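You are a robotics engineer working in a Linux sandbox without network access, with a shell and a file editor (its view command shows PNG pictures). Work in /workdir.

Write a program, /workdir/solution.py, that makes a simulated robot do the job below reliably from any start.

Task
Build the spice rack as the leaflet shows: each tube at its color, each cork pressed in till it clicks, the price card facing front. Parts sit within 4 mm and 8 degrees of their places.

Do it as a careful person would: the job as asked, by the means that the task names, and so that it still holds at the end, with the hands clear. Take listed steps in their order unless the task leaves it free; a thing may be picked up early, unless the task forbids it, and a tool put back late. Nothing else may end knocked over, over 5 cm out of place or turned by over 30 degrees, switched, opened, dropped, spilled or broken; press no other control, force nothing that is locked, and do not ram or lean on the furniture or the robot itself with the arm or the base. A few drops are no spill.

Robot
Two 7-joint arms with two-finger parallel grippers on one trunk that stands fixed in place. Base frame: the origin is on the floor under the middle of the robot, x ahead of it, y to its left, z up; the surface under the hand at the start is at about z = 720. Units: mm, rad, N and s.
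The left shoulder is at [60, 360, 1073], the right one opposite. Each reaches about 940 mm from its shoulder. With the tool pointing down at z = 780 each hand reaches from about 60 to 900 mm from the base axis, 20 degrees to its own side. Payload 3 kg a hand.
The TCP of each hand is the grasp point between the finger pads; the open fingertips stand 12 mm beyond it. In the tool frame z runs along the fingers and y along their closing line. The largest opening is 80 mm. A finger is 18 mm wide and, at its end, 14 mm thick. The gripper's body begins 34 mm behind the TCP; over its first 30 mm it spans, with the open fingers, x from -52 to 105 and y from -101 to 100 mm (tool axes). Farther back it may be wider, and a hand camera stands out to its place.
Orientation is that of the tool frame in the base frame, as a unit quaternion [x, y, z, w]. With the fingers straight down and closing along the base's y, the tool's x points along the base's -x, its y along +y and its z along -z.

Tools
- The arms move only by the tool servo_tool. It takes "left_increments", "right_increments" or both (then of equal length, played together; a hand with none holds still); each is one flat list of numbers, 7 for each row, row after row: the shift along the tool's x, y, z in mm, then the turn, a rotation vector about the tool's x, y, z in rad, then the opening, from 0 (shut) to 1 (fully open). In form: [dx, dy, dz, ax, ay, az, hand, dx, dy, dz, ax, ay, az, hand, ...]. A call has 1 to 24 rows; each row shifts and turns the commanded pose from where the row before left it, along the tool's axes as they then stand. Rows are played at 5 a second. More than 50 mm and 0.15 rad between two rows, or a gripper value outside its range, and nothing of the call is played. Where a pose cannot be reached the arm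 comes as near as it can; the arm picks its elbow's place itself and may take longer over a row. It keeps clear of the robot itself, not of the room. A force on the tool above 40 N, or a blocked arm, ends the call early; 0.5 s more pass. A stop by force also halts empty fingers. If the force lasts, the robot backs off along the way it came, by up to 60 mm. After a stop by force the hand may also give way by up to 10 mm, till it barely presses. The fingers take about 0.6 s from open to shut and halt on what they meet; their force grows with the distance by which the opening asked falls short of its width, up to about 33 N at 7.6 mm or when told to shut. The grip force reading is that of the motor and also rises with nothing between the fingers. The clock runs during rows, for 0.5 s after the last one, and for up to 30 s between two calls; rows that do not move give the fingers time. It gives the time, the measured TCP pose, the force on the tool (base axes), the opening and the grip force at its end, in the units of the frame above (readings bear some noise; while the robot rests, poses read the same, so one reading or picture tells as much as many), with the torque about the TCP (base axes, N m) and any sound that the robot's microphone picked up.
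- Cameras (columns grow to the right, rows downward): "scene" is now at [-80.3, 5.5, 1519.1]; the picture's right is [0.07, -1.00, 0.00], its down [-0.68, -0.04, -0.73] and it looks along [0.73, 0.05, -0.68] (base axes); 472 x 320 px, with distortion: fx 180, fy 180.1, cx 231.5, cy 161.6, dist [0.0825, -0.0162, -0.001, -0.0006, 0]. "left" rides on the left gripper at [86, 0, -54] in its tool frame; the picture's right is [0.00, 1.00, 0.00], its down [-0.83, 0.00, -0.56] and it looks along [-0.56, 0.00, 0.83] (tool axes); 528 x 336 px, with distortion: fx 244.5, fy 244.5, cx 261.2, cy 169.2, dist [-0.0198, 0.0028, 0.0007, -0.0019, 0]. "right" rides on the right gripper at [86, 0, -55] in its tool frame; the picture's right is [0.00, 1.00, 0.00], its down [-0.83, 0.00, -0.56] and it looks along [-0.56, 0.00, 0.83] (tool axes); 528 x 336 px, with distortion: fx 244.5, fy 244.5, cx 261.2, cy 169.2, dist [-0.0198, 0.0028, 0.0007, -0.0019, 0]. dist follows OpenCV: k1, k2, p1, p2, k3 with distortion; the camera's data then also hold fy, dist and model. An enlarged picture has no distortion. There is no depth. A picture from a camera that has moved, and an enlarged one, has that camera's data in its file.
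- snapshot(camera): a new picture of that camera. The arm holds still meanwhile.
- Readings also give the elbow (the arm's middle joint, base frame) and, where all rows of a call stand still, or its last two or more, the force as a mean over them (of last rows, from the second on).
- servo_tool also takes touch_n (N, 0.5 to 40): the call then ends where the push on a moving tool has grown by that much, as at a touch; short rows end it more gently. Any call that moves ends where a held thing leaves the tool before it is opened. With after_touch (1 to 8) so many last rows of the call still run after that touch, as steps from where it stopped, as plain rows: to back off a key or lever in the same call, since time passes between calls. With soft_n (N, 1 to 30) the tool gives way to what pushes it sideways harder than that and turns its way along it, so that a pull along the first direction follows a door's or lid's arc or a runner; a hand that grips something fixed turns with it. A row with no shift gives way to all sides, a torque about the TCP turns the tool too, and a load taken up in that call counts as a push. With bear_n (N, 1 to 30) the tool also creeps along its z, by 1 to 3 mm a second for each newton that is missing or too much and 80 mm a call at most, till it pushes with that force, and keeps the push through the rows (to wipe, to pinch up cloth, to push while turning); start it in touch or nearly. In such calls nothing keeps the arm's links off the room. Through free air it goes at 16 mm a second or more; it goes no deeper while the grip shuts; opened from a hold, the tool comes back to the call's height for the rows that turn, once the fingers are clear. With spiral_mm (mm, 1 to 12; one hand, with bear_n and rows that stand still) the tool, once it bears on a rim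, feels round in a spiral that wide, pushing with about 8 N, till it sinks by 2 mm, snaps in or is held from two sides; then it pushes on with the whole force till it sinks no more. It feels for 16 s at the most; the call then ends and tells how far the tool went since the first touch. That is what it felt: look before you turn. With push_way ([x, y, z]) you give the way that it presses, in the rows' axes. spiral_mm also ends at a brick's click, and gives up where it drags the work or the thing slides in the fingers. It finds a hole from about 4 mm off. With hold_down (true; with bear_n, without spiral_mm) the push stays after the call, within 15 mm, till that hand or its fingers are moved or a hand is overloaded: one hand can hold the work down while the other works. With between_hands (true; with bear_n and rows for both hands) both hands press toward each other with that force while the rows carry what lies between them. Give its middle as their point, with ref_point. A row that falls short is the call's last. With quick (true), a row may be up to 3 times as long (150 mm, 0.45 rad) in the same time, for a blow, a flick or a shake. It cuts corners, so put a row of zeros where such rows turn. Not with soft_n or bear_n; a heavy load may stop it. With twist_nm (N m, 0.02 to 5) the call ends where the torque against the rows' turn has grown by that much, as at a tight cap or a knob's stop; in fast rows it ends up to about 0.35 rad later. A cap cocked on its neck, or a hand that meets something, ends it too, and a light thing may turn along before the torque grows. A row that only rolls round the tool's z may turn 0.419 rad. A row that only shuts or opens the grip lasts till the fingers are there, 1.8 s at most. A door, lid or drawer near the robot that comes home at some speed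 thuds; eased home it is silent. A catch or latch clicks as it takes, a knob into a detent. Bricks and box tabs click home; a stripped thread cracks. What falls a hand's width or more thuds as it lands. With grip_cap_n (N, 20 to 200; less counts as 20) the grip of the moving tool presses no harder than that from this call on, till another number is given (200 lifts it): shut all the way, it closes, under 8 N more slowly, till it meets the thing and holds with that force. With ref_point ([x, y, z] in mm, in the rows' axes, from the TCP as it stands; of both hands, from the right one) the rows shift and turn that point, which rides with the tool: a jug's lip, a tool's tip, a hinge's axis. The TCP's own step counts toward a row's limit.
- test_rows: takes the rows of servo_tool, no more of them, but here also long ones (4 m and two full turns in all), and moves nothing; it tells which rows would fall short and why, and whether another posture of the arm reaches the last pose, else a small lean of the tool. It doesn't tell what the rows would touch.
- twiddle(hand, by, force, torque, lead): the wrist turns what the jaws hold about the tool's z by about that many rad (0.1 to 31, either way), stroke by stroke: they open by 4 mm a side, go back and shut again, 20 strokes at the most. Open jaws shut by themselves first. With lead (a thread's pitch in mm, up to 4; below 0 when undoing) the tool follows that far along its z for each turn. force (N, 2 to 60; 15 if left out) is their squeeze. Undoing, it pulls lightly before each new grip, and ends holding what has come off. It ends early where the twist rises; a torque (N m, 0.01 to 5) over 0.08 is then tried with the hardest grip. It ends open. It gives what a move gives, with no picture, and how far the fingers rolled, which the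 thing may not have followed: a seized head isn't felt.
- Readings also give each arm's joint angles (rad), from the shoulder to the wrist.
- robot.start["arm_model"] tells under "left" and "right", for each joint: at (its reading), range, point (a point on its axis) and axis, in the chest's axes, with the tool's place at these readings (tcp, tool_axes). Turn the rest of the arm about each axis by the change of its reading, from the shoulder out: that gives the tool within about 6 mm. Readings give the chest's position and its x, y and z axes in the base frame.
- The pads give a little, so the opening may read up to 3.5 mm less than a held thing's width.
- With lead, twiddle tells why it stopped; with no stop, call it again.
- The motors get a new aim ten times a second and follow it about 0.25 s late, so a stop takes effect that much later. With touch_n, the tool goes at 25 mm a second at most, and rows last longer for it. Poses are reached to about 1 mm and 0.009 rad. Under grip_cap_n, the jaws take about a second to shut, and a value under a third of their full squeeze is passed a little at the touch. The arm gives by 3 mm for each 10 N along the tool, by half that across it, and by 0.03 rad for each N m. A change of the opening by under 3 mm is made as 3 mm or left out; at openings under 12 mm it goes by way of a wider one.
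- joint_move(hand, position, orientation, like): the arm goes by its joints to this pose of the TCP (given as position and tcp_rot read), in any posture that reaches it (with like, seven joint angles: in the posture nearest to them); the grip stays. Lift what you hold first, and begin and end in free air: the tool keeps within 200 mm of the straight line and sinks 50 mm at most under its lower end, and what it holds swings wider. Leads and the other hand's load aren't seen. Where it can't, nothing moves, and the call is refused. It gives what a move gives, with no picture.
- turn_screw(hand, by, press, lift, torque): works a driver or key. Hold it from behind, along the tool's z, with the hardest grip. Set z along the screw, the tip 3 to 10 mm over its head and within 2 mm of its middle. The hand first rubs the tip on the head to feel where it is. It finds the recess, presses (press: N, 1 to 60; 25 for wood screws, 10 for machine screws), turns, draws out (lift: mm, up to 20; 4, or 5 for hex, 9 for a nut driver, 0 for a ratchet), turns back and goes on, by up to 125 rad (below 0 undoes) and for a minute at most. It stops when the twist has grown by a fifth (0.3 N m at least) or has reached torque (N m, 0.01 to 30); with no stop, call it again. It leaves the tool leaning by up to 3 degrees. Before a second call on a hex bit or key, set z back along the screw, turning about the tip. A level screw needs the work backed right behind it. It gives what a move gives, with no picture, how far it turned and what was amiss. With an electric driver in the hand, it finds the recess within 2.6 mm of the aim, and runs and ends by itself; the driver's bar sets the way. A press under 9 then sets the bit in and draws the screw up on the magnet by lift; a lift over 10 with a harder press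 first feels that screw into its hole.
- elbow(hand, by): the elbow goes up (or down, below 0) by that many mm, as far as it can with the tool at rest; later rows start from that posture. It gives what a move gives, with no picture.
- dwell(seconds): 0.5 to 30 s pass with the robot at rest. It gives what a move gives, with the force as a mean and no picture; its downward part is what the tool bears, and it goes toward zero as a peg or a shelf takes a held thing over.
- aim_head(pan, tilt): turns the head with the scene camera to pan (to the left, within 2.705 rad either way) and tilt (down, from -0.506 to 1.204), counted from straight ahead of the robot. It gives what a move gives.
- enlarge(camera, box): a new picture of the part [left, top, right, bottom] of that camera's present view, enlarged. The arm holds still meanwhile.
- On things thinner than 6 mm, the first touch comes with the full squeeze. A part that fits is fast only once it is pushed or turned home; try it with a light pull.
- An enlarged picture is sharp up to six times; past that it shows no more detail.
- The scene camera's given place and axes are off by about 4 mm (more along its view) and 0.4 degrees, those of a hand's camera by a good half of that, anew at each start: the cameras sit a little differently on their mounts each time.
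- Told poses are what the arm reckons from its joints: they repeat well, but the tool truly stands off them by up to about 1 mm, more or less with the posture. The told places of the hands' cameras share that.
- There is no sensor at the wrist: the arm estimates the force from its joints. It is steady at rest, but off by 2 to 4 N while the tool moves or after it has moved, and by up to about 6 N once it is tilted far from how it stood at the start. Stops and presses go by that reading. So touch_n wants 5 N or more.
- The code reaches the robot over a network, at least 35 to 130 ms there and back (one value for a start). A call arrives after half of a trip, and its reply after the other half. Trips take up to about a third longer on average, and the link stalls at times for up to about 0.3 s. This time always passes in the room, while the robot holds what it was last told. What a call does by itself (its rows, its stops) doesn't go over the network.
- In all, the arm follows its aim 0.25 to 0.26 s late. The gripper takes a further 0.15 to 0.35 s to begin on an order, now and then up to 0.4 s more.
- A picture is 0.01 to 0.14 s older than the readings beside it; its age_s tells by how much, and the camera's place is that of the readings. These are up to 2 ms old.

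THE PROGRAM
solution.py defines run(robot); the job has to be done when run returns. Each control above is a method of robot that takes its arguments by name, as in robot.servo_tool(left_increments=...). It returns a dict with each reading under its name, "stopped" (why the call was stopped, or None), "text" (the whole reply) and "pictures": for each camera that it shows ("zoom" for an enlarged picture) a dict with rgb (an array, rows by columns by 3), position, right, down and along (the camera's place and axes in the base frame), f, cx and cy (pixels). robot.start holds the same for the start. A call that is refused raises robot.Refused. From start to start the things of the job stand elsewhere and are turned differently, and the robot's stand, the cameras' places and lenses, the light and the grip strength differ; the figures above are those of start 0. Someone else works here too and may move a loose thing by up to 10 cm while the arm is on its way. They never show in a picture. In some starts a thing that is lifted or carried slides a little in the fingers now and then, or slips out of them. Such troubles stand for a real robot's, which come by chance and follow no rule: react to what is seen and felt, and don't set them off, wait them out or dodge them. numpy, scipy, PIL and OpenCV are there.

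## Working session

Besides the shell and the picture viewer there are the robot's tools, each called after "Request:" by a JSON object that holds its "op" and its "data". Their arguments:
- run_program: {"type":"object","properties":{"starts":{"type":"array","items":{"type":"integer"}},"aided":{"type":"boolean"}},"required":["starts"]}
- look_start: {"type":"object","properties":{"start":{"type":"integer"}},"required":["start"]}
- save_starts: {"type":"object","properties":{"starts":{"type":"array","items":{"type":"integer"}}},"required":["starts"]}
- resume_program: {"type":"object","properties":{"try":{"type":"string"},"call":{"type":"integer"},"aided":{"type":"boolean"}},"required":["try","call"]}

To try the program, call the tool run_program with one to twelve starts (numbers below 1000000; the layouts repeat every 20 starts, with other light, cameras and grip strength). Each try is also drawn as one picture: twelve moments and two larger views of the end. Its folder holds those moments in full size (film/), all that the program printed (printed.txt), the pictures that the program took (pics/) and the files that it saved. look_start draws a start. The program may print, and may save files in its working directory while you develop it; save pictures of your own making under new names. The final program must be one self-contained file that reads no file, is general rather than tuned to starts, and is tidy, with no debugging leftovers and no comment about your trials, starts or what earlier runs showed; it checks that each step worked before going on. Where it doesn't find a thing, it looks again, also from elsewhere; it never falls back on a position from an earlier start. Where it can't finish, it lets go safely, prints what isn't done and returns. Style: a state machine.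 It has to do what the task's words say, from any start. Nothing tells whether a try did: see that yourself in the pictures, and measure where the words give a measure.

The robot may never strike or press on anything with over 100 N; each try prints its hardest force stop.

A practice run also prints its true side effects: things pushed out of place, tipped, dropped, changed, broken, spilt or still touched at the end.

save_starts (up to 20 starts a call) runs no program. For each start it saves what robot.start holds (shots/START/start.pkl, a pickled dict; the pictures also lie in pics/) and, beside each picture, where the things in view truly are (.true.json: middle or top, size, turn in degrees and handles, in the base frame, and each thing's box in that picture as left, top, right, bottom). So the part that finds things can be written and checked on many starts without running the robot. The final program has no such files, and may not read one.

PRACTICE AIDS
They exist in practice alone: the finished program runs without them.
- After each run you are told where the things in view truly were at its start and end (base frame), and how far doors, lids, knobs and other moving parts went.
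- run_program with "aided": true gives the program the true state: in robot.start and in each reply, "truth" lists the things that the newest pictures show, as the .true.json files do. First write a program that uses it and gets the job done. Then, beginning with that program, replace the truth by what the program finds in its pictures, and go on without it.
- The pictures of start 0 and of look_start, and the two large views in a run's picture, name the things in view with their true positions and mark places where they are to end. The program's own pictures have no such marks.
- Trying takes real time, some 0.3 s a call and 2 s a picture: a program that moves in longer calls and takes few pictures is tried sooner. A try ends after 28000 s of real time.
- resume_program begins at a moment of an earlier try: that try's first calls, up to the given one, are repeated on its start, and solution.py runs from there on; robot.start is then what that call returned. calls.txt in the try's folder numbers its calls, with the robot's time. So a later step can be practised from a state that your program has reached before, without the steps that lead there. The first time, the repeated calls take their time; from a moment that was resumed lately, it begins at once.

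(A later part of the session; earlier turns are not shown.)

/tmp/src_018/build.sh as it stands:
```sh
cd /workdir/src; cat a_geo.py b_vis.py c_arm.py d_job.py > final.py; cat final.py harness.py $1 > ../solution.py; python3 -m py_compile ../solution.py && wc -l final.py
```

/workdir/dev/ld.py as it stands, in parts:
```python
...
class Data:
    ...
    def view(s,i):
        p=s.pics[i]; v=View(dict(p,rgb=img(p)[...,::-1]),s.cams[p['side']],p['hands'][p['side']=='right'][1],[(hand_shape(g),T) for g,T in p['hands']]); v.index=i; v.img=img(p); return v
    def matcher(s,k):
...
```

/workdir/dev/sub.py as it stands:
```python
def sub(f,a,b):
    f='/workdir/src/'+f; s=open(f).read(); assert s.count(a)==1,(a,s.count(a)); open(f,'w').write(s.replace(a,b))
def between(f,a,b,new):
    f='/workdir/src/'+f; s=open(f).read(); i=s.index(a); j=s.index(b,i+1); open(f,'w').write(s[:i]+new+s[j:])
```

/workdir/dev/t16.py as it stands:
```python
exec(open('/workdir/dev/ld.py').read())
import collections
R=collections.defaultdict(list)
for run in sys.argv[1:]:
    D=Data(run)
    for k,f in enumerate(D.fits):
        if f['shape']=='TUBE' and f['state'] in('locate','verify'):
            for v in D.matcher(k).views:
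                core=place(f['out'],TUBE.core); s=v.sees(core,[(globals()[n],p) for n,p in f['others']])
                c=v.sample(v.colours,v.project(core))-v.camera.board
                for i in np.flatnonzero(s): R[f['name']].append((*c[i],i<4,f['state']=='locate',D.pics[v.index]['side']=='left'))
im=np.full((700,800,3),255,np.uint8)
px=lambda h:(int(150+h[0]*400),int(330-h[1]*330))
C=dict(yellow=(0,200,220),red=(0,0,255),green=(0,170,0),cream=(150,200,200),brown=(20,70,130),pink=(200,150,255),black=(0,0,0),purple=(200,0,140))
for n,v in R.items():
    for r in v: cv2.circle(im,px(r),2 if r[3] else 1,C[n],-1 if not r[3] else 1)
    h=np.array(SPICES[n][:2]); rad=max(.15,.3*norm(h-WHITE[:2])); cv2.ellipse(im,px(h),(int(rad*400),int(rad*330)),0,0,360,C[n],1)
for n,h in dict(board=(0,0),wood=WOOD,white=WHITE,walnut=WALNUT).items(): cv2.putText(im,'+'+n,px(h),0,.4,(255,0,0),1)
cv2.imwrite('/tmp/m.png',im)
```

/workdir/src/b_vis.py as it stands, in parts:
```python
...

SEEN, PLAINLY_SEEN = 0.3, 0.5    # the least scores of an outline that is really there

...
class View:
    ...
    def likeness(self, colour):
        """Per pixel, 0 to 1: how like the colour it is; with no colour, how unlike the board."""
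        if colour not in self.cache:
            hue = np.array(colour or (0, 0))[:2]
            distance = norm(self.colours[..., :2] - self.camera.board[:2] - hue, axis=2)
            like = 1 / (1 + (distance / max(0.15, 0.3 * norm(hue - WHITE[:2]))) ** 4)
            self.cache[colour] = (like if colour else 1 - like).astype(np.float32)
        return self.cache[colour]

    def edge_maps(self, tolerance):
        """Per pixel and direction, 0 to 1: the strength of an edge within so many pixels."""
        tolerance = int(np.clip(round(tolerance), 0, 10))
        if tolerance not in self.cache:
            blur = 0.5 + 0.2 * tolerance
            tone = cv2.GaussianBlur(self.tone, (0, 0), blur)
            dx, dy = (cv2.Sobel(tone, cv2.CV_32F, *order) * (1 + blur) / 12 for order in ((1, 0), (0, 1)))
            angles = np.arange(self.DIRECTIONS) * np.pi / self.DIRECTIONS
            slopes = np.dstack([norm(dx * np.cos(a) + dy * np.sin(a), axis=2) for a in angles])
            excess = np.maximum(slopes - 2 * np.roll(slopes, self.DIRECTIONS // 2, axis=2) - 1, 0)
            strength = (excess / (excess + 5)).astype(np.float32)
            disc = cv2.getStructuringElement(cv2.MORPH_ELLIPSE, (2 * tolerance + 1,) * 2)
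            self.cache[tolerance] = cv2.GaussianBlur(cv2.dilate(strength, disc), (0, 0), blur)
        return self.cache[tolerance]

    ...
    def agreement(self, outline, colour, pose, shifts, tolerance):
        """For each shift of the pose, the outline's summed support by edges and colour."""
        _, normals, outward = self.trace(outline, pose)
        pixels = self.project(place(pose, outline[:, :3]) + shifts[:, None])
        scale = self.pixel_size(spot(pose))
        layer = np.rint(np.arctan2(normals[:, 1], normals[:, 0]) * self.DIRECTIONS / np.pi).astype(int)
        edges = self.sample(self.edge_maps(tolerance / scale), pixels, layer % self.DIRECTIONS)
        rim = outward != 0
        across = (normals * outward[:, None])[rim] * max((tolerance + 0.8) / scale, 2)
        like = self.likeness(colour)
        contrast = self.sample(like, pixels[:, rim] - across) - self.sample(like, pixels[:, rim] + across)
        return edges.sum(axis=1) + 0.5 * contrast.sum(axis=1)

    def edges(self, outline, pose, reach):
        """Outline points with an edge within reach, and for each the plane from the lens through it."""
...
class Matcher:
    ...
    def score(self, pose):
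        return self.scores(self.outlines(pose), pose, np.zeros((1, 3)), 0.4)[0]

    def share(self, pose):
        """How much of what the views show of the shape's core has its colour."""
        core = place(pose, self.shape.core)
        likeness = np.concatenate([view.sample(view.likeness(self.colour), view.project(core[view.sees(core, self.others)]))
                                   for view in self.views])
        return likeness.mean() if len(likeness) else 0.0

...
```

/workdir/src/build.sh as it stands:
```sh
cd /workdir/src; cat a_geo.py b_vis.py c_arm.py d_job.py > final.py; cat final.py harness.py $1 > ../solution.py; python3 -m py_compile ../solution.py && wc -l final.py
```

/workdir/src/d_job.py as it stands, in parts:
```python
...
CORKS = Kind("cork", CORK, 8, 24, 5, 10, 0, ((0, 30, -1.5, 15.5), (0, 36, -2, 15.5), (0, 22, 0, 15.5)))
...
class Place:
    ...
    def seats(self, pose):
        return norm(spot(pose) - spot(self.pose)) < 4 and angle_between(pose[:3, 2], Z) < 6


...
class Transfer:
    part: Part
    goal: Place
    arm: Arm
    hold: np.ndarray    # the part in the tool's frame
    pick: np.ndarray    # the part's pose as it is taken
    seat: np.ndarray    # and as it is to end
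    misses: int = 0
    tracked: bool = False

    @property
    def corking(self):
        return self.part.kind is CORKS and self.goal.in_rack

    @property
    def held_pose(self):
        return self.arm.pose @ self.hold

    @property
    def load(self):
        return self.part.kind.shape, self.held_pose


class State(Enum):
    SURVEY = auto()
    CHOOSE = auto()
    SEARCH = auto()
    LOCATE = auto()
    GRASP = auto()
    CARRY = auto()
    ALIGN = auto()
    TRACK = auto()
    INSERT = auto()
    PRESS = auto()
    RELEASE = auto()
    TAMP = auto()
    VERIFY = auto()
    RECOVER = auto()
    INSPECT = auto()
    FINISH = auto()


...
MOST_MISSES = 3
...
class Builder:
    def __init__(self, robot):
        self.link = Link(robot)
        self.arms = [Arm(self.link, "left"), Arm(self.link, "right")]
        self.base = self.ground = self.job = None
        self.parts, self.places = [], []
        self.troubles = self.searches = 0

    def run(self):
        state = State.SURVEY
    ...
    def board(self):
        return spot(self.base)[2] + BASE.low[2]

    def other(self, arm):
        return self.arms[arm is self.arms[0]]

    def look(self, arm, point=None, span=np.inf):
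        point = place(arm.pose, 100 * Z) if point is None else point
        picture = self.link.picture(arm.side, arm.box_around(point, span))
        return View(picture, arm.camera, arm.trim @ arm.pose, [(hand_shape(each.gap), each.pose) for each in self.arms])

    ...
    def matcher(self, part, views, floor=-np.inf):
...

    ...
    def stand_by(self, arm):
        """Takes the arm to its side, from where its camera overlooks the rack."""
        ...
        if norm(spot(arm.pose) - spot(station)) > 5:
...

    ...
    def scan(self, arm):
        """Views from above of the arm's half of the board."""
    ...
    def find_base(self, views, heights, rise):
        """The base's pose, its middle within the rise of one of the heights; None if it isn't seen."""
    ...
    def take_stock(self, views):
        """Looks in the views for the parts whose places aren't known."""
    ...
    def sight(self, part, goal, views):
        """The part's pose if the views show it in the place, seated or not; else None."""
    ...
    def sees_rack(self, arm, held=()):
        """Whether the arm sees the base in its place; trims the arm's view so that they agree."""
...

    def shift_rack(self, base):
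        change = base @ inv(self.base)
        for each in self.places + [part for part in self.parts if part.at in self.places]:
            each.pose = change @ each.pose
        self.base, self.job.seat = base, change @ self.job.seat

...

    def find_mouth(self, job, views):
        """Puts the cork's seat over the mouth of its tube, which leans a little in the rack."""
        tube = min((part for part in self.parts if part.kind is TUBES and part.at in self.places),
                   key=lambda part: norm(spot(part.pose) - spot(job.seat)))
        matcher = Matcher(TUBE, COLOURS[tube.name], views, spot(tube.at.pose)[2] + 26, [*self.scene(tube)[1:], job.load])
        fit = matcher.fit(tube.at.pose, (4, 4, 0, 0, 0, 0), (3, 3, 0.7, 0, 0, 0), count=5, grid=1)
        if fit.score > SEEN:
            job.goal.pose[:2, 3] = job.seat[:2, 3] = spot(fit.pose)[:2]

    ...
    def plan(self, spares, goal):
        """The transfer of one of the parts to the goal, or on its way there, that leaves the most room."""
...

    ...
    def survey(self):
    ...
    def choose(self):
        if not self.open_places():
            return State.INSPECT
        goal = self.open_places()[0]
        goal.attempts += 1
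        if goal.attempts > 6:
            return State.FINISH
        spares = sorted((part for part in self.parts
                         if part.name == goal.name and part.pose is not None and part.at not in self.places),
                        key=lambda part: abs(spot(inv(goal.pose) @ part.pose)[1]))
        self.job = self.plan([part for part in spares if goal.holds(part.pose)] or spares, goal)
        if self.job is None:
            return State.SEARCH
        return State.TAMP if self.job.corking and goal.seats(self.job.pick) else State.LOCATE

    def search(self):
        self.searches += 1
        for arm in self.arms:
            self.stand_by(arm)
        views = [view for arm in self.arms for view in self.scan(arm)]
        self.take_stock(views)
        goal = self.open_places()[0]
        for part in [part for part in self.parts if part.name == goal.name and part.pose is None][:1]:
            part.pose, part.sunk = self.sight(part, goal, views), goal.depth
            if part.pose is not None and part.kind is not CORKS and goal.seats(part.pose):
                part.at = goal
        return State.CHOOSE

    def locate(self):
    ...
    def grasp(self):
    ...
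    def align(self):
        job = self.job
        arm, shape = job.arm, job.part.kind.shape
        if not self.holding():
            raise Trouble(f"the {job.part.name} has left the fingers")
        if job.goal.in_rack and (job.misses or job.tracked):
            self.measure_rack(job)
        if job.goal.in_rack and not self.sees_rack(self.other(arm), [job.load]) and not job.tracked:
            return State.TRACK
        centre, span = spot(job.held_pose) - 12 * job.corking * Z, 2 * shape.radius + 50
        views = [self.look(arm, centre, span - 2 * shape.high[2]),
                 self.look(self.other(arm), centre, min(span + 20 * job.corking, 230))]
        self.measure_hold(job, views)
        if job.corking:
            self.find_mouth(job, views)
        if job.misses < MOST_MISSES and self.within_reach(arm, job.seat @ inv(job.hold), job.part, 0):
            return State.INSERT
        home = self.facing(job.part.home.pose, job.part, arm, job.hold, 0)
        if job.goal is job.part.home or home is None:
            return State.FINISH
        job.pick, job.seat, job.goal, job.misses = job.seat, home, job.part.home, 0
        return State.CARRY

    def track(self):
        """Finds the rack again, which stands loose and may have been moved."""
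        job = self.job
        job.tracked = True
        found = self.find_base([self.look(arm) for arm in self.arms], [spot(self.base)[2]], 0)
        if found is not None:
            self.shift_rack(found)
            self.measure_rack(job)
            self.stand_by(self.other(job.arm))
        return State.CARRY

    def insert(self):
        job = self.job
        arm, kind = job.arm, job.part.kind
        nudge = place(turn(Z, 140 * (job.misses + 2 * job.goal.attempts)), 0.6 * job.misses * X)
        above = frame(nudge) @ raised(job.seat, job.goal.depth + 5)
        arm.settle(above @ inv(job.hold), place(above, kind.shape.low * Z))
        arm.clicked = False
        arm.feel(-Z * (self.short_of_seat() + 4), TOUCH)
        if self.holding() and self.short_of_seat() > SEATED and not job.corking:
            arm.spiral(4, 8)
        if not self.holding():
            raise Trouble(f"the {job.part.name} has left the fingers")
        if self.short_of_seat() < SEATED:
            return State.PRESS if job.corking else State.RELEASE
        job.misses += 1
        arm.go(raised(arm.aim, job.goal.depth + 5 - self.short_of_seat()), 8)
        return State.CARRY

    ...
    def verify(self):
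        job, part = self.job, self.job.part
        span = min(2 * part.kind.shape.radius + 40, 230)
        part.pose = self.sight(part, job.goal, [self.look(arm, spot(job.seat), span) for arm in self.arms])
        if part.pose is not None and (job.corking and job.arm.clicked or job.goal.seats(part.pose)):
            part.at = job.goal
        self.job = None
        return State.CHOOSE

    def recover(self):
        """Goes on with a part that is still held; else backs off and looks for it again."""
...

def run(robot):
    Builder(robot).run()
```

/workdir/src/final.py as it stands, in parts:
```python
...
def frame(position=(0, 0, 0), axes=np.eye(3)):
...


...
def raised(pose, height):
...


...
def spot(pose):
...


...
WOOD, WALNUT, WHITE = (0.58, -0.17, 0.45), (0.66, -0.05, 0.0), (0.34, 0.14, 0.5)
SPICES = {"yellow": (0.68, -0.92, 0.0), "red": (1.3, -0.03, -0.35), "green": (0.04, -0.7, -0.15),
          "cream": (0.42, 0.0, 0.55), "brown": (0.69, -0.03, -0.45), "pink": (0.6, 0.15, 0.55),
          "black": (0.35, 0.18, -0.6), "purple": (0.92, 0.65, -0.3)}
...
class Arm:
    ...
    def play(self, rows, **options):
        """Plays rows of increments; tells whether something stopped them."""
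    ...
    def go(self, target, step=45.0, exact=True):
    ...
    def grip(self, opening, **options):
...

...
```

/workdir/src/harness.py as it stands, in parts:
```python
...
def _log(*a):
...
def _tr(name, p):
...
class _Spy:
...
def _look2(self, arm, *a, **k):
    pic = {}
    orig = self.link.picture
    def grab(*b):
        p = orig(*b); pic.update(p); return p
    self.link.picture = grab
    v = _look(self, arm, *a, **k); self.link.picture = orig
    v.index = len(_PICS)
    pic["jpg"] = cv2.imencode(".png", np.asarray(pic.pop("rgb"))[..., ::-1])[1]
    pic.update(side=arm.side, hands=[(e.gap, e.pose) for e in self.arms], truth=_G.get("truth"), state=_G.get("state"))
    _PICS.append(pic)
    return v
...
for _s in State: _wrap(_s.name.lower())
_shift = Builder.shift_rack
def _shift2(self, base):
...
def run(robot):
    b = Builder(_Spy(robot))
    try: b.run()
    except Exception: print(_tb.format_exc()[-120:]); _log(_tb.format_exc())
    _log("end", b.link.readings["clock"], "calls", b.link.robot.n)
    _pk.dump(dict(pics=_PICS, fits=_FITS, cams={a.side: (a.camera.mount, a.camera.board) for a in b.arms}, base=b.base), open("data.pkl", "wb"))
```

View /tmp/m.png

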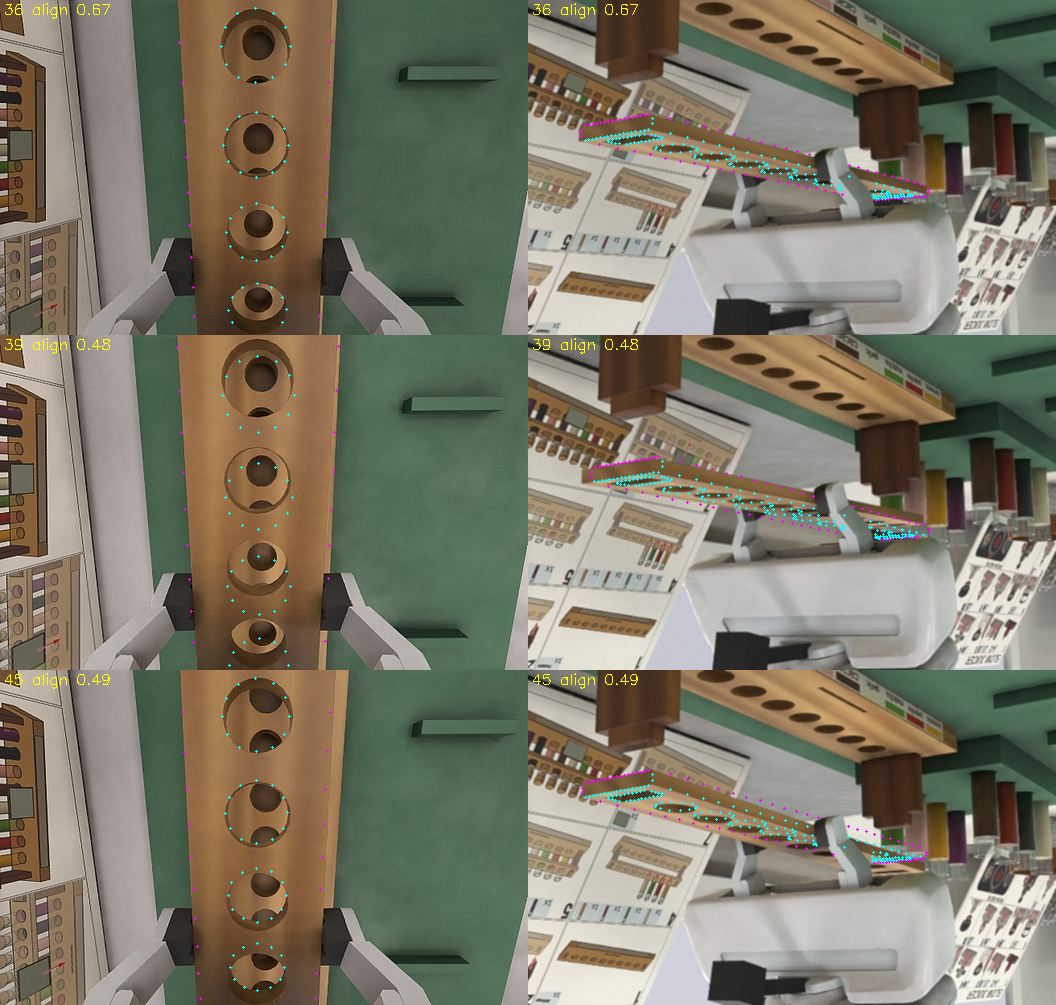

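```bash
cd /workdir && sed -i "s/R\[f\['name'\]\]/R[{v_:k_ for k_,v_ in SPICES.items()}[f['colour']]]/" dev/t16.py && python3 dev/t16.py 022_start10 023_start11 023_start12 023_start14 024_start17 024_start21 024_start22 024_start23
```

```text
(no output)
```

View /tmp/m.png

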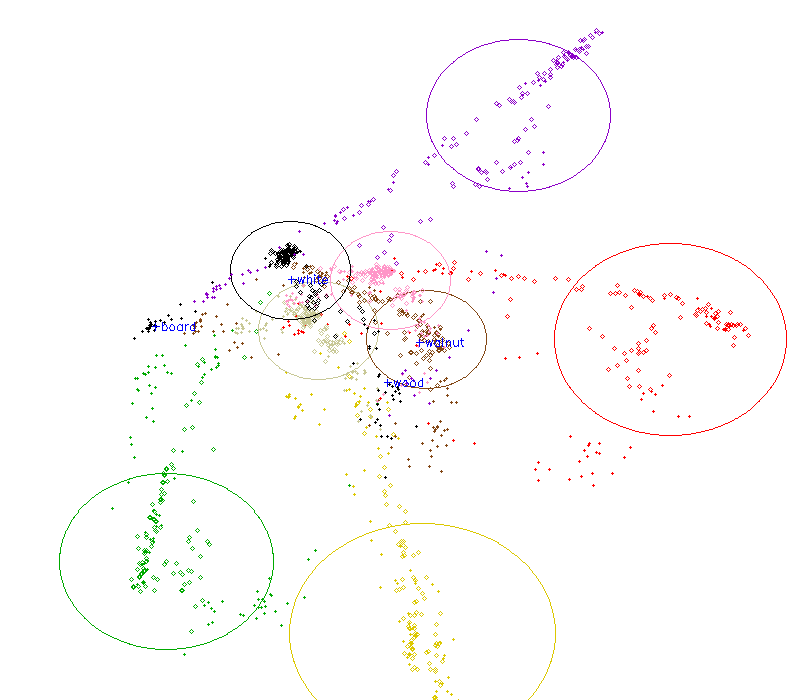

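```bash
cd /workdir && cat > /tmp/ed.py <<'EOF'
exec(open('/workdir/dev/sub.py').read())
between('b_vis.py',"            distance = norm(self.colours[..., :2]","            self.cache[colour] =",'''            tint = (hue - WHITE[:2]) * bool(colour)
            offset = self.colours[..., :2] - self.camera.board[:2] - hue
            vivid = np.clip(offset @ tint / (tint @ tint + 1e-6), -0.25, 0.25)
            distance = norm(offset - vivid[..., None] * tint, axis=2)
            like = 1 / (1 + (distance / max(0.15, 0.25 * norm(tint))) ** 4)
''')
sub('b_vis.py','0 to 1: how like the colour it is; with no colour','0 to 1: how like the colour it is, pale or vivid; with no colour')
sub('b_vis.py',"Per pixel and direction, 0 to 1:","Per pixel and direction, 0 to 255:")
sub('b_vis.py',"strength = (excess / (excess + 5)).astype(np.float32)","strength = np.rint(255 * excess / (excess + 5)).astype(np.uint8)")
sub('b_vis.py',"return edges.sum(axis=1) + 0.5","return edges.sum(axis=1) / 255 + 0.5")
sub('b_vis.py',"SEEN, PLAINLY_SEEN = 0.3, 0.5 ","SEEN, PLAINLY_SEEN = 0.3, 0.45 ")
between('d_job.py',"    def shift_rack(","    def find_mouth(",'''    def find_rack(self, views):
        """Finds the rack again, which stands loose, and takes its places and parts along."""
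        found = self.find_base(views, [spot(self.base)[2]], 0)
        if found is not None:
            for each in self.places + [part for part in self.parts if part.at in self.places]:
                each.pose = found @ inv(self.base) @ each.pose
            self.base = found

''')
between('d_job.py',"    def track(self):","    def insert(self):","")
sub('d_job.py',"    TRACK = auto()\n","")
sub('d_job.py',"    tracked: bool = False\n","")
between('d_job.py',"        if job.goal.in_rack and (job.misses","        centre, span = spot(job.held_pose)",'''        if job.goal.in_rack and not self.sees_rack(self.other(arm), [job.load]) and job.goal.attempts % 2:
            job.misses = MOST_MISSES
''')
sub('d_job.py',"""job.part.home, 0
        return State.CARRY""","""job.part.home, 0
        self.in_doubt = True
        return State.CARRY""")
sub('d_job.py',"        self.troubles = self.searches = 0\n","        self.troubles = self.searches = 0\n        self.in_doubt = False\n")
sub('d_job.py',"""            return State.INSPECT
""","""            return State.INSPECT
        if self.in_doubt:
            return State.SEARCH
""")
sub('d_job.py',"""        self.searches += 1
""","""        self.searches, self.in_doubt = self.searches + 1, False
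""")
sub('d_job.py',"""        self.take_stock(views)
        goal =""","""        self.find_rack(views)
        self.take_stock(views)
        goal =""")
between('d_job.py',"        span = min(2 * part.kind.shape.radius + 40, 230)","        self.job = None\n        return State.CHOOSE\n\n    def recover",'''        if job.corking and job.arm.clicked:
            part.at = job.goal
        else:
            span = min(2 * part.kind.shape.radius + 40, 230)
            part.pose = self.sight(part, job.goal, [self.look(arm, spot(job.seat), span) for arm in self.arms])
            part.at = job.goal if job.goal.seats(part.pose) else None
''')
sub('d_job.py',"return norm(spot(pose) - spot(self.pose)) < 4 and","return pose is not None and norm(spot(pose) - spot(self.pose)) < 4 and")
sub('d_job.py',"if part.pose is not None and part.kind is not CORKS and goal.seats","if part.kind is not CORKS and goal.seats")
s=open('/workdir/src/harness.py').read()
i=s.index("_shift = Builder"); j=s.index("def run(robot)")
s=s[:i]+'''_shift = Builder.find_rack
def _shift2(self, views):
    old = self.base; _shift(self, views)
    _log(f"  RACK moved {norm(spot(old) - spot(self.base)):.1f} to {spot(self.base)} {_tr('base', spot(self.base))}")
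Builder.find_rack = _shift2
'''+s[j:]
s=s.replace('''_log("end", b.link''','''import resource; _log("memory", resource.getrusage(resource.RUSAGE_SELF).ru_maxrss // 1024)
    _log("end", b.link''')
open('/workdir/src/harness.py','w').write(s)
EOF
python3 /tmp/ed.py; sh src/build.sh; cat dev/t11.py; cat > dev/t17.py <<'EOF'
exec(open('/workdir/dev/ld.py').read())
import collections
R=collections.defaultdict(list)
for run in sys.argv[1:]:
    D=Data(run)
    for k,f in enumerate(D.fits):
        if f['state'] in('locate','verify'):
            m=D.matcher(k); n={v_:k_ for k_,v_ in SPICES.items()}.get(f['colour'],f['shape'])
            R[n].append((m.score(f['out']),m.share(f['out']),f['score']))
for n,v in R.items(): v=np.array(v); print(n,'score',np.sort(v[:,0])[:3],'old',np.sort(v[:,2])[:3],'share',np.sort(v[:,1])[:3])
EOF
python3 dev/t17.py 022_start10 023_start11 023_start12 023_start14 024_start17 024_start21 024_start22 024_start23
```

```text
1273 final.py
# offline survey: candidates and their scores
exec(open('/workdir/dev/ld.py').read())
np.set_printoptions(precision=1)
TR={'tube':[(x,y) for x in (767,857) for y in (289,341,393,445)],'cork':[(x,y) for x in (747,812) for y in (-155,-207,-259,-311)],'end':[(672,305),(672,375)],'rail':[(677,70)],'card':[(667,-175)]}
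NAMES=dict(yellow=(857,393),red=(767,341),green=(857,289),cream=(767,445),brown=(767,289),pink=(857,341),black=(767,393),purple=(857,445))
def builder(D):
    b=Builder.__new__(Builder); b.base=D.base; b.searches=0
    sv=[i for i,p in enumerate(D.pics) if p['state']=='survey']
    b.ground=b.find_board([D.view(i) for i in sv[:2]]); b.places=b.list_places(list(SPICES)); b.parts=[Part(e.name,e.kind) for e in b.places]
    b.shows_print=lambda p:True
    return b,[D.view(i) for i in sv[6:14]]
if __name__=='__main__':
  for run in sys.argv[1:]:
    D=Data(run)
    if run<'019': recal(D)
    b,V=builder(D); log={}
    ref=Matcher.refine
    def spy(s,*a):
        f=ref(s,*a); k=[k.name for k in (ENDS,RAILS,TUBES,CORKS,CARDS) if k.shape is s.shape][0]
        d=norm(np.array(TR[k])-spot(f.pose)[:2],axis=1); log.setdefault(k,[]).append((int(d.argmin()) if d.min()<4 else -1,f.score,spot(f.pose),d.min())); return f
    Matcher.refine=spy; t=time.time(); b.take_stock(V); Matcher.refine=ref
    out=run[4:]
    for k,v in log.items():
        good=[max([s for i,s,_,_ in v if i==n],default=0) for n in range(len(TR[k]))]; bad=max([(s,tuple(p[:2].round().astype(int).tolist())) for i,s,p,d in v if d>20],default=(0,))
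        out+=f" | {k} {min(good):.2f}#{np.argmin(good)} bad {bad[0]:.2f}"+(str(bad[1]) if bad[0]>.28 else '')
    wrong=[p.name for p in b.parts if p.pose is None or min(norm(np.array([NAMES[p.name]] if p.kind is TUBES else TR[p.kind.name])-spot(p.pose)[:2],axis=1))>4]
    print(out,wrong,'cardz',[spot(p.pose)[2].round(1).item() for p in b.parts[-1:] if p.pose is not None],f"{time.time()-t:.0f}s")
END score [0.35 0.38 0.49] old [0.56 0.59 0.59] share [0.92 0.92 0.94]
RAIL score [0.49 0.67 0.7 ] old [0.71 0.71 0.71] share [0.84 0.93 0.93]
yellow score [0.4  0.46 0.48] old [0.45 0.49 0.49] share [0.47 0.6  0.6 ]
red score [0.45 0.5  0.51] old [0.5  0.51 0.52] share [0.43 0.47 0.48]
green score [0.45 0.45 0.45] old [0.44 0.44 0.45] share [0.42 0.46 0.54]
cream score [0.47 0.49 0.49] old [0.53 0.53 0.54] share [0.79 0.81 0.82]
brown score [0.43 0.46 0.47] old [0.45 0.47 0.47] share [0.34 0.43 0.46]
pink score [0.39 0.42 0.44] old [0.48 0.49 0.49] share [0.79 0.8  0.8 ]
black score [0.43 0.46 0.46] old [0.45 0.46 0.48] share [0.56 0.58 0.59]
purple score [0.39 0.43 0.44] old [0.4  0.43 0.43] share [0.38 0.46 0.48]
CORK score [0.33 0.35 0.36] old [0.38 0.39 0.41] share [0.99 0.99 0.99]
CARD score [0.61 0.64 0.67] old [0.77 0.77 0.78] share [0.52 0.61 0.66]
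```

```bash
cd /workdir && sed -i 's/pic.update(side=arm.side, /pic.update(side=arm.side, trim=arm.trim, /' src/harness.py && sed -i "s/s.cams\[p\['side'\]\],p\['hands'\]/s.cams[p['side']],p.get('trim',np.eye(4))@p['hands']/" dev/ld.py && sh src/build.sh && (python3 dev/t11.py 022_start10 023_start11 023_start12 023_start13 023_start14 023_start15 > /tmp/a.txt & /usr/bin/time -f %MkB python3 dev/t11.py 023_start16 024_start17 024_start21 024_start22 024_start23 > /tmp/b.txt; wait); cat /tmp/a.txt /tmp/b.txt
```

```text
1273 final.py
start10 | rail 0.94#0 bad 0.62(677, 36) | end 0.60#1 bad 0.00 | card 0.81#0 bad 0.09 | cork 0.81#3 bad 0.00 | tube 0.43#7 bad 0.43(810, -169) [] cardz [754.6] 20s
start11 | rail 0.92#0 bad 0.61(677, 105) | end 0.64#1 bad 0.26 | card 0.76#0 bad 0.13 | cork 0.79#3 bad 0.00 | tube 0.39#2 bad 0.34(811, -288) [] cardz [754.8] 19s
start12 | rail 0.96#0 bad 0.63(678, 104) | end 0.65#1 bad 0.00 | card 0.82#0 bad 0.16 | cork 0.82#3 bad 0.00 | tube 0.45#2 bad 0.33(810, -289) [] cardz [755.0] 21s
start13 | rail 0.93#0 bad 0.60(678, 36) | end 0.68#1 bad 0.00 | card 0.78#0 bad 0.32(714, 468) | cork 0.78#3 bad 0.00 | tube 0.47#7 bad 0.38(810, -289) [] cardz [757.6] 21s
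start14 | rail 0.94#0 bad 0.64(677, 36) | end 0.60#1 bad 0.00 | card 0.83#0 bad 0.37(796, 468) | cork 0.82#7 bad 0.00 | tube 0.41#2 bad 0.39(813, -169) [] cardz [754.7] 22s
start15 | rail 0.93#0 bad 0.62(677, 36) | end 0.67#1 bad 0.00 | card 0.78#0 bad 0.13 | cork 0.80#3 bad 0.00 | tube 0.46#7 bad 0.32(810, -289) [] cardz [754.3] 20sbash: /usr/bin/time: No such file or directory
```

```bash
cd /workdir && cat > src/x_drop.py <<'EOF'
# practice: drop parts on purpose, to get pictures of fallen parts
import os as _os
def _ticket():
    for i in range(100):
        try: _os.mkdir(f"/tmp/ticket{i}"); return i
        except FileExistsError: pass
def run(robot):
    b = Builder(_Spy(robot)); n = _ticket(); rng = np.random.default_rng(n)
    _log("ticket", n)
    try:
        b.survey()
        for name, k, h, far in [("end", 0, 40, 0), ("end", 1, 80, 0), ("rail", 0, 50, 0), ("yellow", 0, 70, 0), ("green", 0, 120, 0), ("brown", 0, 125, 0.4), ("cream", 0, 125, 0.25),
                                ("cork", 7, 40, 0), ("cork", 6, 80, 0), ("cork", 5, 120, 0), ("cork", 4, 120, 0.4), ("card", 0, 45, 0)]:
            goal = [p for p in b.places if p.name == name][k]
            b.job = job = b.plan([p for p in b.parts if p.name == name and p.pose is not None], goal)
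            if job is None or b.locate() is not State.GRASP: _log("SKIP", name); continue
            try:
                b.grasp(); arm = job.arm
                arm.go(raised(arm.aim, h), 30)
                if far: arm.go(frame(far * (spot(job.seat) - spot(job.pick)) * (1, 1, 0)) @ arm.aim)
                arm.grip(job.part.kind.width + 6); arm.play(arm.PAUSE * 2)
                arm.go(raised(arm.aim, 40))
                b.look(arm)
                _log("DROP", name, h, far, spot(job.pick), [(t["centre"], t["yaw"], t["tilt"]) for t in _G["truth"] if {"end": "rack end"}.get(name, name) in t["name"]])
            except Trouble as e:
                _log("DROPTROUBLE", name, e); b.recover()
        _G["state"] = "search"
        for arm in b.arms: b.stand_by(arm)
        for arm in b.arms: b.scan(arm)
    except Exception: print(_tb.format_exc()[-120:]); _log(_tb.format_exc())
    import resource; _log("memory", resource.getrusage(resource.RUSAGE_SELF).ru_maxrss // 1024)
    _pk.dump(dict(pics=_PICS, fits=_FITS, cams={a.side: (a.camera.mount, a.camera.board) for a in b.arms}, base=b.base, parts=[(p.name, p.pose, p.home and p.home.pose) for p in b.parts]), open("data.pkl", "wb"))
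EOF
rm -rf /tmp/ticket*; sh src/build.sh x_drop.py
```

```text
1273 final.py
```

Request:
{"op": "run_program", "data": {"starts": [1,2,3], "aided": true}}

```text
start 1: the program ran to its end; ended at 313 s after 185 calls; force stops 0; side effects: none; picture: runs/025_start1/film.png
truly, at the start (base frame, mm): dark rack end middle [672.0, 305.0, 767.0], turned -90.0 degrees; dark rack end middle [672.0, 375.0, 767.0], turned -90.0 degrees; holed rack rail middle [677.0, 70.0, 745.0], turned -90.0 degrees; yellow turmeric tube middle [857.0, 393.0, 779.0], turned -90.0 degrees; red paprika tube middle [767.0, 341.0, 779.0], turned -90.0 degrees; green matcha tube middle [857.0, 289.0, 779.0], turned -90.0 degrees; cream garlic tube middle [767.0, 445.0, 779.0], turned -90.0 degrees; brown cacao tube middle [767.0, 289.0, 779.0], turned -90.0 degrees; pink rock salt tube middle [857.0, 341.0, 779.0], turned -90.0 degrees; black nigella tube middle [767.0, 393.0, 779.0], turned -90.0 degrees; purple beet tube middle [857.0, 445.0, 779.0], turned -90.0 degrees; spice price card middle [667.0, -175.0, 754.0], turned -90.0 degrees; cork stopper middle [747.0, -155.0, 744.0], turned 90.0 degrees; cork stopper middle [747.0, -207.0, 744.0], turned 90.0 degrees; cork stopper middle [747.0, -259.0, 744.0], turned 90.0 degrees; cork stopper middle [747.0, -311.0, 744.0], turned 90.0 degrees
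truly, at the end (base frame, mm): dark rack end middle [672.0, 304.0, 767.0], turned -90.0 degrees; dark rack end middle [673.0, 376.0, 767.0], turned -91.0 degrees; holed rack rail middle [677.0, 70.0, 745.0], turned -90.0 degrees; yellow turmeric tube middle [856.0, 393.0, 779.0], turned -116.0 degrees; red paprika tube middle [767.0, 341.0, 779.0], turned -90.0 degrees; green matcha tube middle [858.0, 289.0, 779.0], turned -90.0 degrees; cream garlic tube middle [820.0, 392.0, 766.0], turned -46.0 degrees; brown cacao tube middle [790.0, 194.0, 797.0], turned -89.0 degrees; pink rock salt tube middle [857.0, 341.0, 779.0], turned -90.0 degrees; black nigella tube middle [767.0, 393.0, 779.0], turned -90.0 degrees; purple beet tube middle [857.0, 445.0, 779.0], turned -90.0 degrees; spice price card middle [667.0, -175.0, 754.0], turned -90.0 degrees; cork stopper middle [778.0, -72.0, 759.0], turned 90.0 degrees; cork stopper middle [747.0, -207.0, 744.0], turned 90.0 degrees; cork stopper middle [747.0, -259.0, 744.0], turned 90.0 degrees; cork stopper middle [747.0, -311.0, 744.0], turned 90.0 degrees
e} hand does not reach {np.round(spot(target))}")
<run_path>.Trouble: the right hand does not reach [ 764. -217.  943.]

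start 2: the program ran to its end; ended at 311 s after 188 calls; force stops 0; side effects: none; picture: runs/025_start2/film.png
truly, at the start (base frame, mm): dark rack end middle [672.0, 305.0, 767.0], turned -90.0 degrees; dark rack end middle [672.0, 375.0, 767.0], turned -90.0 degrees; holed rack rail middle [677.0, 70.0, 745.0], turned -90.0 degrees; yellow turmeric tube middle [857.0, 393.0, 779.0], turned -90.0 degrees; red paprika tube middle [767.0, 341.0, 779.0], turned -90.0 degrees; green matcha tube middle [857.0, 289.0, 779.0], turned -90.0 degrees; cream garlic tube middle [767.0, 445.0, 779.0], turned -90.0 degrees; brown cacao tube middle [767.0, 289.0, 779.0], turned -90.0 degrees; pink rock salt tube middle [857.0, 341.0, 779.0], turned -90.0 degrees; black nigella tube middle [767.0, 393.0, 779.0], turned -90.0 degrees; purple beet tube middle [857.0, 445.0, 779.0], turned -90.0 degrees; spice price card middle [667.0, -175.0, 754.0], turned -90.0 degrees; cork stopper middle [747.0, -155.0, 744.0], turned 90.0 degrees; cork stopper middle [747.0, -207.0, 744.0], turned 90.0 degrees; cork stopper middle [747.0, -259.0, 744.0], turned 90.0 degrees; cork stopper middle [747.0, -311.0, 744.0], turned 90.0 degrees
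truly, at the end (base frame, mm): dark rack end middle [672.0, 305.0, 767.0], turned -90.0 degrees; dark rack end middle [624.0, 340.0, 745.0], turned 0.0 degrees; holed rack rail middle [677.0, 70.0, 745.0], turned -90.0 degrees; yellow turmeric tube middle [782.0, 416.0, 766.0], turned 20.0 degrees; red paprika tube middle [767.0, 341.0, 779.0], turned -90.0 degrees; green matcha tube middle [857.0, 289.0, 779.0], turned -90.0 degrees; cream garlic tube middle [823.0, 388.0, 766.0], turned 179.0 degrees; brown cacao tube middle [786.0, 242.0, 763.0], turned -28.0 degrees; pink rock salt tube middle [856.0, 341.0, 779.0], turned -89.0 degrees; black nigella tube middle [767.0, 393.0, 779.0], turned -90.0 degrees; purple beet tube middle [857.0, 444.0, 779.0], turned -90.0 degrees; spice price card middle [668.0, -175.0, 754.0], turned -90.0 degrees; cork stopper middle [747.0, -155.0, 744.0], turned 90.0 degrees; cork stopper middle [773.0, -273.0, 754.0], turned 179.0 degrees; cork stopper middle [747.0, -259.0, 744.0], turned 90.0 degrees; cork stopper middle [747.0, -311.0, 744.0], turned 90.0 degrees
e} hand does not reach {np.round(spot(target))}")
<run_path>.Trouble: the right hand does not reach [ 760. -216.  936.]

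start 3: the program ran to its end; ended at 315 s after 189 calls; force stops 0; side effects: none; picture: runs/025_start3/film.png
truly, at the start (base frame, mm): dark rack end middle [672.0, 305.0, 767.0], turned -90.0 degrees; dark rack end middle [672.0, 375.0, 767.0], turned -90.0 degrees; holed rack rail middle [677.0, 70.0, 745.0], turned -90.0 degrees; yellow turmeric tube middle [857.0, 393.0, 779.0], turned -90.0 degrees; red paprika tube middle [767.0, 341.0, 779.0], turned -90.0 degrees; green matcha tube middle [857.0, 289.0, 779.0], turned -90.0 degrees; cream garlic tube middle [767.0, 445.0, 779.0], turned -90.0 degrees; brown cacao tube middle [767.0, 289.0, 779.0], turned -90.0 degrees; pink rock salt tube middle [857.0, 341.0, 779.0], turned -90.0 degrees; black nigella tube middle [767.0, 393.0, 779.0], turned -90.0 degrees; purple beet tube middle [857.0, 445.0, 779.0], turned -90.0 degrees; spice price card middle [667.0, -175.0, 754.0], turned -90.0 degrees; cork stopper middle [747.0, -155.0, 744.0], turned 90.0 degrees; cork stopper middle [747.0, -207.0, 744.0], turned 90.0 degrees; cork stopper middle [747.0, -259.0, 744.0], turned 90.0 degrees; cork stopper middle [747.0, -311.0, 744.0], turned 90.0 degrees
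truly, at the end (base frame, mm): dark rack end middle [672.0, 305.0, 767.0], turned -90.0 degrees; dark rack end middle [672.0, 375.0, 767.0], turned -90.0 degrees; holed rack rail middle [677.0, 70.0, 745.0], turned -90.0 degrees; yellow turmeric tube middle [857.0, 392.0, 779.0], turned -91.0 degrees; red paprika tube middle [768.0, 342.0, 779.0], turned -88.0 degrees; green matcha tube middle [856.0, 289.0, 779.0], turned -91.0 degrees; cream garlic tube middle [837.0, 405.0, 766.0], turned -57.0 degrees; brown cacao tube middle [790.0, 195.0, 797.0], turned -90.0 degrees; pink rock salt tube middle [857.0, 341.0, 779.0], turned -90.0 degrees; black nigella tube middle [767.0, 393.0, 779.0], turned -90.0 degrees; purple beet tube middle [856.0, 444.0, 779.0], turned -88.0 degrees; spice price card middle [667.0, -175.0, 754.0], turned -90.0 degrees; cork stopper middle [747.0, -155.0, 744.0], turned 90.0 degrees; cork stopper middle [747.0, -207.0, 744.0], turned 90.0 degrees; cork stopper middle [747.0, -259.0, 744.0], turned 90.0 degrees; cork stopper middle [747.0, -311.0, 744.0], turned 90.0 degrees
e} hand does not reach {np.round(spot(target))}")
<run_path>.Trouble: the right hand does not reach [ 760. -218.  934.]
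```

```bash
cd /workdir; for r in 1 2 3; do grep -E "^(DROP|SKIP|memory)" runs/025_start$r/log.txt | python3 -c "
import sys,re,ast,numpy as np
for l in sys.stdin:
    m=re.match(r'DROP (\w+) (\d+) ([\d.]+) \[([^\]]*)\] (.*)',l)
    if not m: print(l.strip()[:200]); continue
    p=np.array(m[4].split(),float); T=ast.literal_eval(m[5]); 
    T=[t for t in T if t[2]>3 or m[1]!='cork' or t[0][2]>746] if m[1]=='cork' else sorted(T,key=lambda t:np.linalg.norm(t[0]-p))[:1]
    print(m[1],m[2],m[3],p[:2].round(),T,end=' | ')
"; echo; done; grep -B8 Traceback runs/025_start1/log.txt | cut -c1-420; cat runs/025_start1/calls.txt | tail -5
```

```text
end 40 0 [673. 306.] [([672.0, 304.0, 767.0], -90.0, 0)] | end 80 0 [672. 375.] [([673.0, 376.0, 767.0], -91.0, 0)] | rail 50 0 [678.  70.] [([677.0, 70.0, 745.0], -90.0, 0)] | DROPTROUBLE yellow stopped in row 4 (left hand): the held thing left the tool; the commanded pose is now the measured one
green 120 0 [858. 289.] [([858.0, 289.0, 779.0], -90.0, 0)] | brown 125 0.4 [768. 289.] [([790.0, 194.0, 797.0], -89.0, 0)] | cream 125 0.25 [768. 445.] [([820.0, 391.0, 766.0], -46.0, 90)] | cork 40 0 [ 812. -207.] [] | cork 80 0 [ 812. -259.] [] | cork 120 0 [ 812. -155.] [] | cork 120 0.4 [ 747. -155.] [([778.0, -72.0, 759.0], 90.0, 0)] | card 45 0 [ 667. -175.] [([667.0, -175.0, 754.0], -90.0, 0)] | memory 332

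end 40 0 [672. 305.] [([672.0, 305.0, 767.0], -90.0, 0)] | end 80 0 [672. 375.] [([625.0, 340.0, 745.0], 0.0, 107)] | rail 50 0 [677.  70.] [([677.0, 70.0, 745.0], -90.0, 0)] | yellow 70 0 [857. 393.] [([810.0, 419.0, 766.0], 23.0, 90)] | green 120 0 [857. 289.] [([857.0, 289.0, 779.0], -90.0, 0)] | brown 125 0.4 [767. 289.] [([786.0, 242.0, 763.0], -28.0, 83)] | cream 125 0.25 [767. 445.] [([823.0, 387.0, 766.0], 179.0, 90)] | cork 40 0 [ 747. -155.] [] | cork 80 0 [ 812. -207.] [] | cork 120 0 [ 812. -155.] [] | cork 120 0.4 [ 747. -207.] [([773.0, -273.0, 754.0], 179.0, 90)] | card 45 0 [ 668. -175.] [([668.0, -175.0, 754.0], -90.0, 1)] | memory 331

end 40 0 [672. 305.] [([672.0, 305.0, 767.0], -90.0, 0)] | end 80 0 [670. 375.] [([672.0, 375.0, 767.0], -90.0, 0)] | rail 50 0 [677.  70.] [([677.0, 70.0, 745.0], -90.0, 0)] | yellow 70 0 [857. 393.] [([857.0, 392.0, 779.0], -90.0, 0)] | green 120 0 [857. 289.] [([856.0, 289.0, 779.0], -91.0, 0)] | brown 125 0.4 [767. 289.] [([790.0, 195.0, 797.0], -90.0, 0)] | cream 125 0.25 [767. 445.] [([837.0, 405.0, 766.0], -57.0, 90)] | cork 40 0 [ 812. -207.] [] | cork 80 0 [ 747. -155.] [] | cork 120 0 [ 812. -155.] [] | cork 120 0.4 [ 812. -259.] [] | card 45 0 [ 667. -175.] [([667.0, -175.0, 754.0], -90.0, 0)] | memory 334

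    #153 t260 r {'grip_cap_n': 200} [745.7, -155.5, 758.6] F[-2.3, 1.6, 0.3] gap 23.0 []
    #156 t264 r {} [776.7, -72.4, 879.2] F[-2.9, 0.7, 0.9] gap 30.0 ['heard: thud']
DROP cork 120 0.4 [ 747.2 -154.6  743.8] [([778.0, -72.0, 759.0], 90.0, 0), ([747.0, -207.0, 744.0], 90.0, 0), ([747.0, -259.0, 744.0], 90.0, 0), ([747.0, -311.0, 744.0], 90.0, 0)]
== card right -> [782.7  70.4 759.6] call 159 t267
  fit36 CARD v[36] s=0.86/1.00 at [ 667.3 -174.8  755.4] d [-0.1  0.4  0. ] [ 0.  0. -0.] true [667.0, -175.0, 754.0] yaw -90.0 tilt 0 err [0.3 0.2 1.4] 0.2s
    #164 t275 r {'touch_n': 10} [664.8, -174.9, 770.3] F[-3.1, 0.6, -0.2] gap 80.0 []
    #165 t277 r {'grip_cap_n': 20} [664.8, -174.8, 770.4] F[-3.2, 0.7, -0.2] gap 59.7 []
DROP card 45 0 [ 667.3 -174.8  755.4] [([667.0, -175.0, 754.0], -90.0, 0)]
Traceback (most recent call last):
181 306.1 s servo_tool
182 311.3 s servo_tool
183 311.3 s enlarge
184 312.4 s servo_tool
185 313.1 s servo_tool
```

View /workdir/runs/025_start2/film.png

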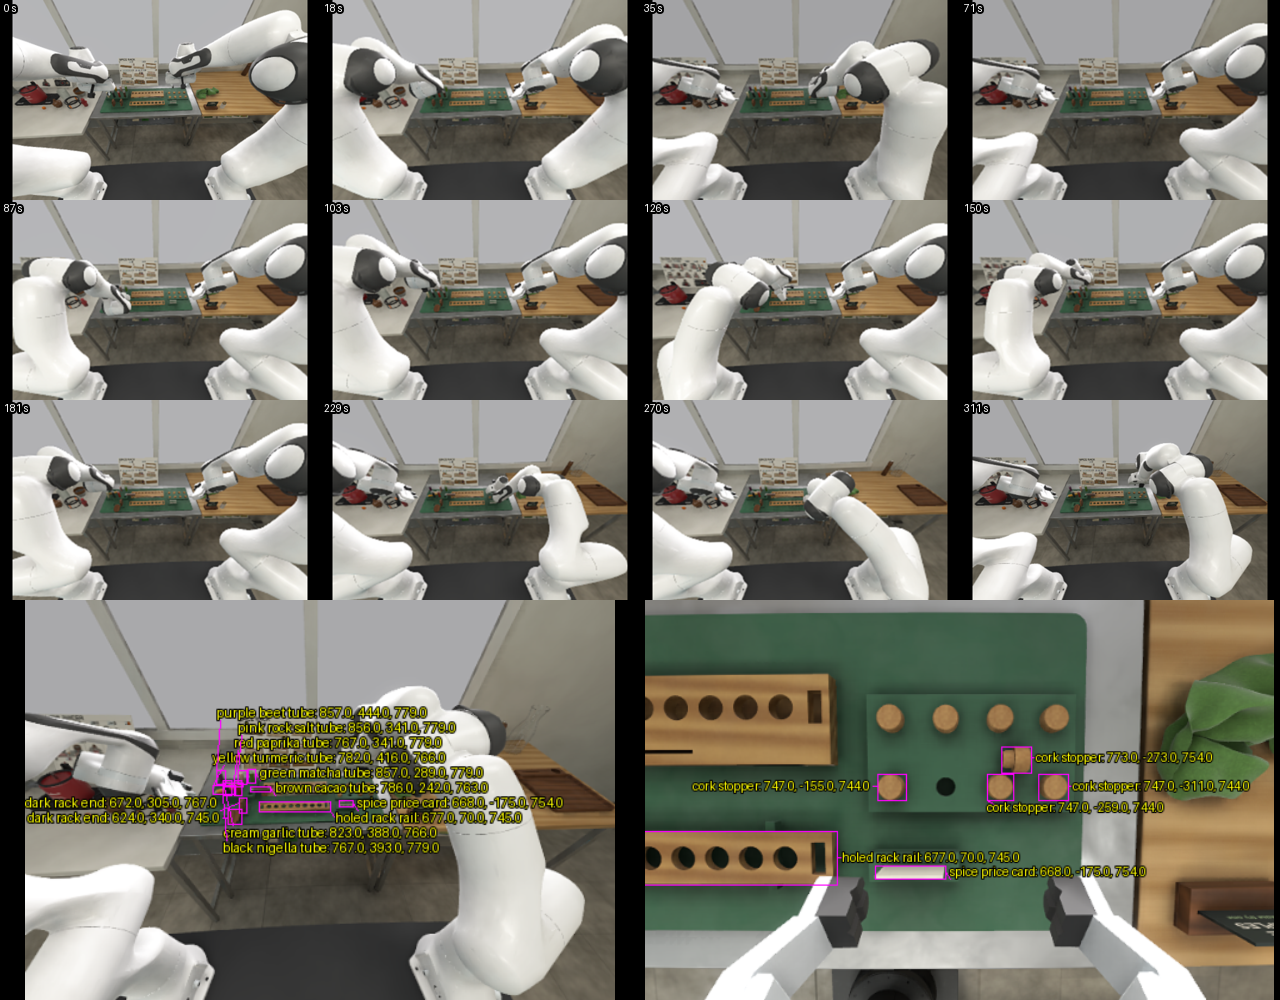

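```bash
cd /workdir && cat > src/x_j.py <<'EOF'
def run(robot):
    s = robot.start
    print(s["right_position"], s["right_tcp_rot"], s["right_joint angles"], s["right_elbow"], s["text"][-300:])
    r = robot.test_rows(right_increments=[0, 0, 1, 0, 0, 0, 1]); print(r["text"][:300])
EOF
sh src/build.sh x_j.py; python3 - <<'EOF'
import pickle
s=pickle.load(open('/workdir/shots/1000/start.pkl','rb'))
print(s['arm_model']['right']['range'])
EOF
grep -A14 Traceback runs/025_start1/log.txt | grep -v "\^" | cut -c1-150
```

```text
1273 final.py
[[-2.86234, 2.86234], [-1.72788, 1.72788], [-2.86234, 2.86234], [0.10472, 3.03687], [-2.86234, 2.86234], [-0.57596, 3.12414], [-3.64774, 2.07694]]
Traceback (most recent call last):
  File "solution.py", line 1396, in run
    for arm in b.arms: b.scan(arm)
  File "solution.py", line 834, in scan
    views = [self.look_down(arm, middle + half * (ahead, aside * arm.sign, 0), (heading + swing) * arm.sign, height)
  File "solution.py", line 826, in look_down
    self.travel(arm, pose)
  File "solution.py", line 816, in travel
    arm.travel(target, self.board + 165)
  File "solution.py", line 660, in travel
    self.go(target)
```

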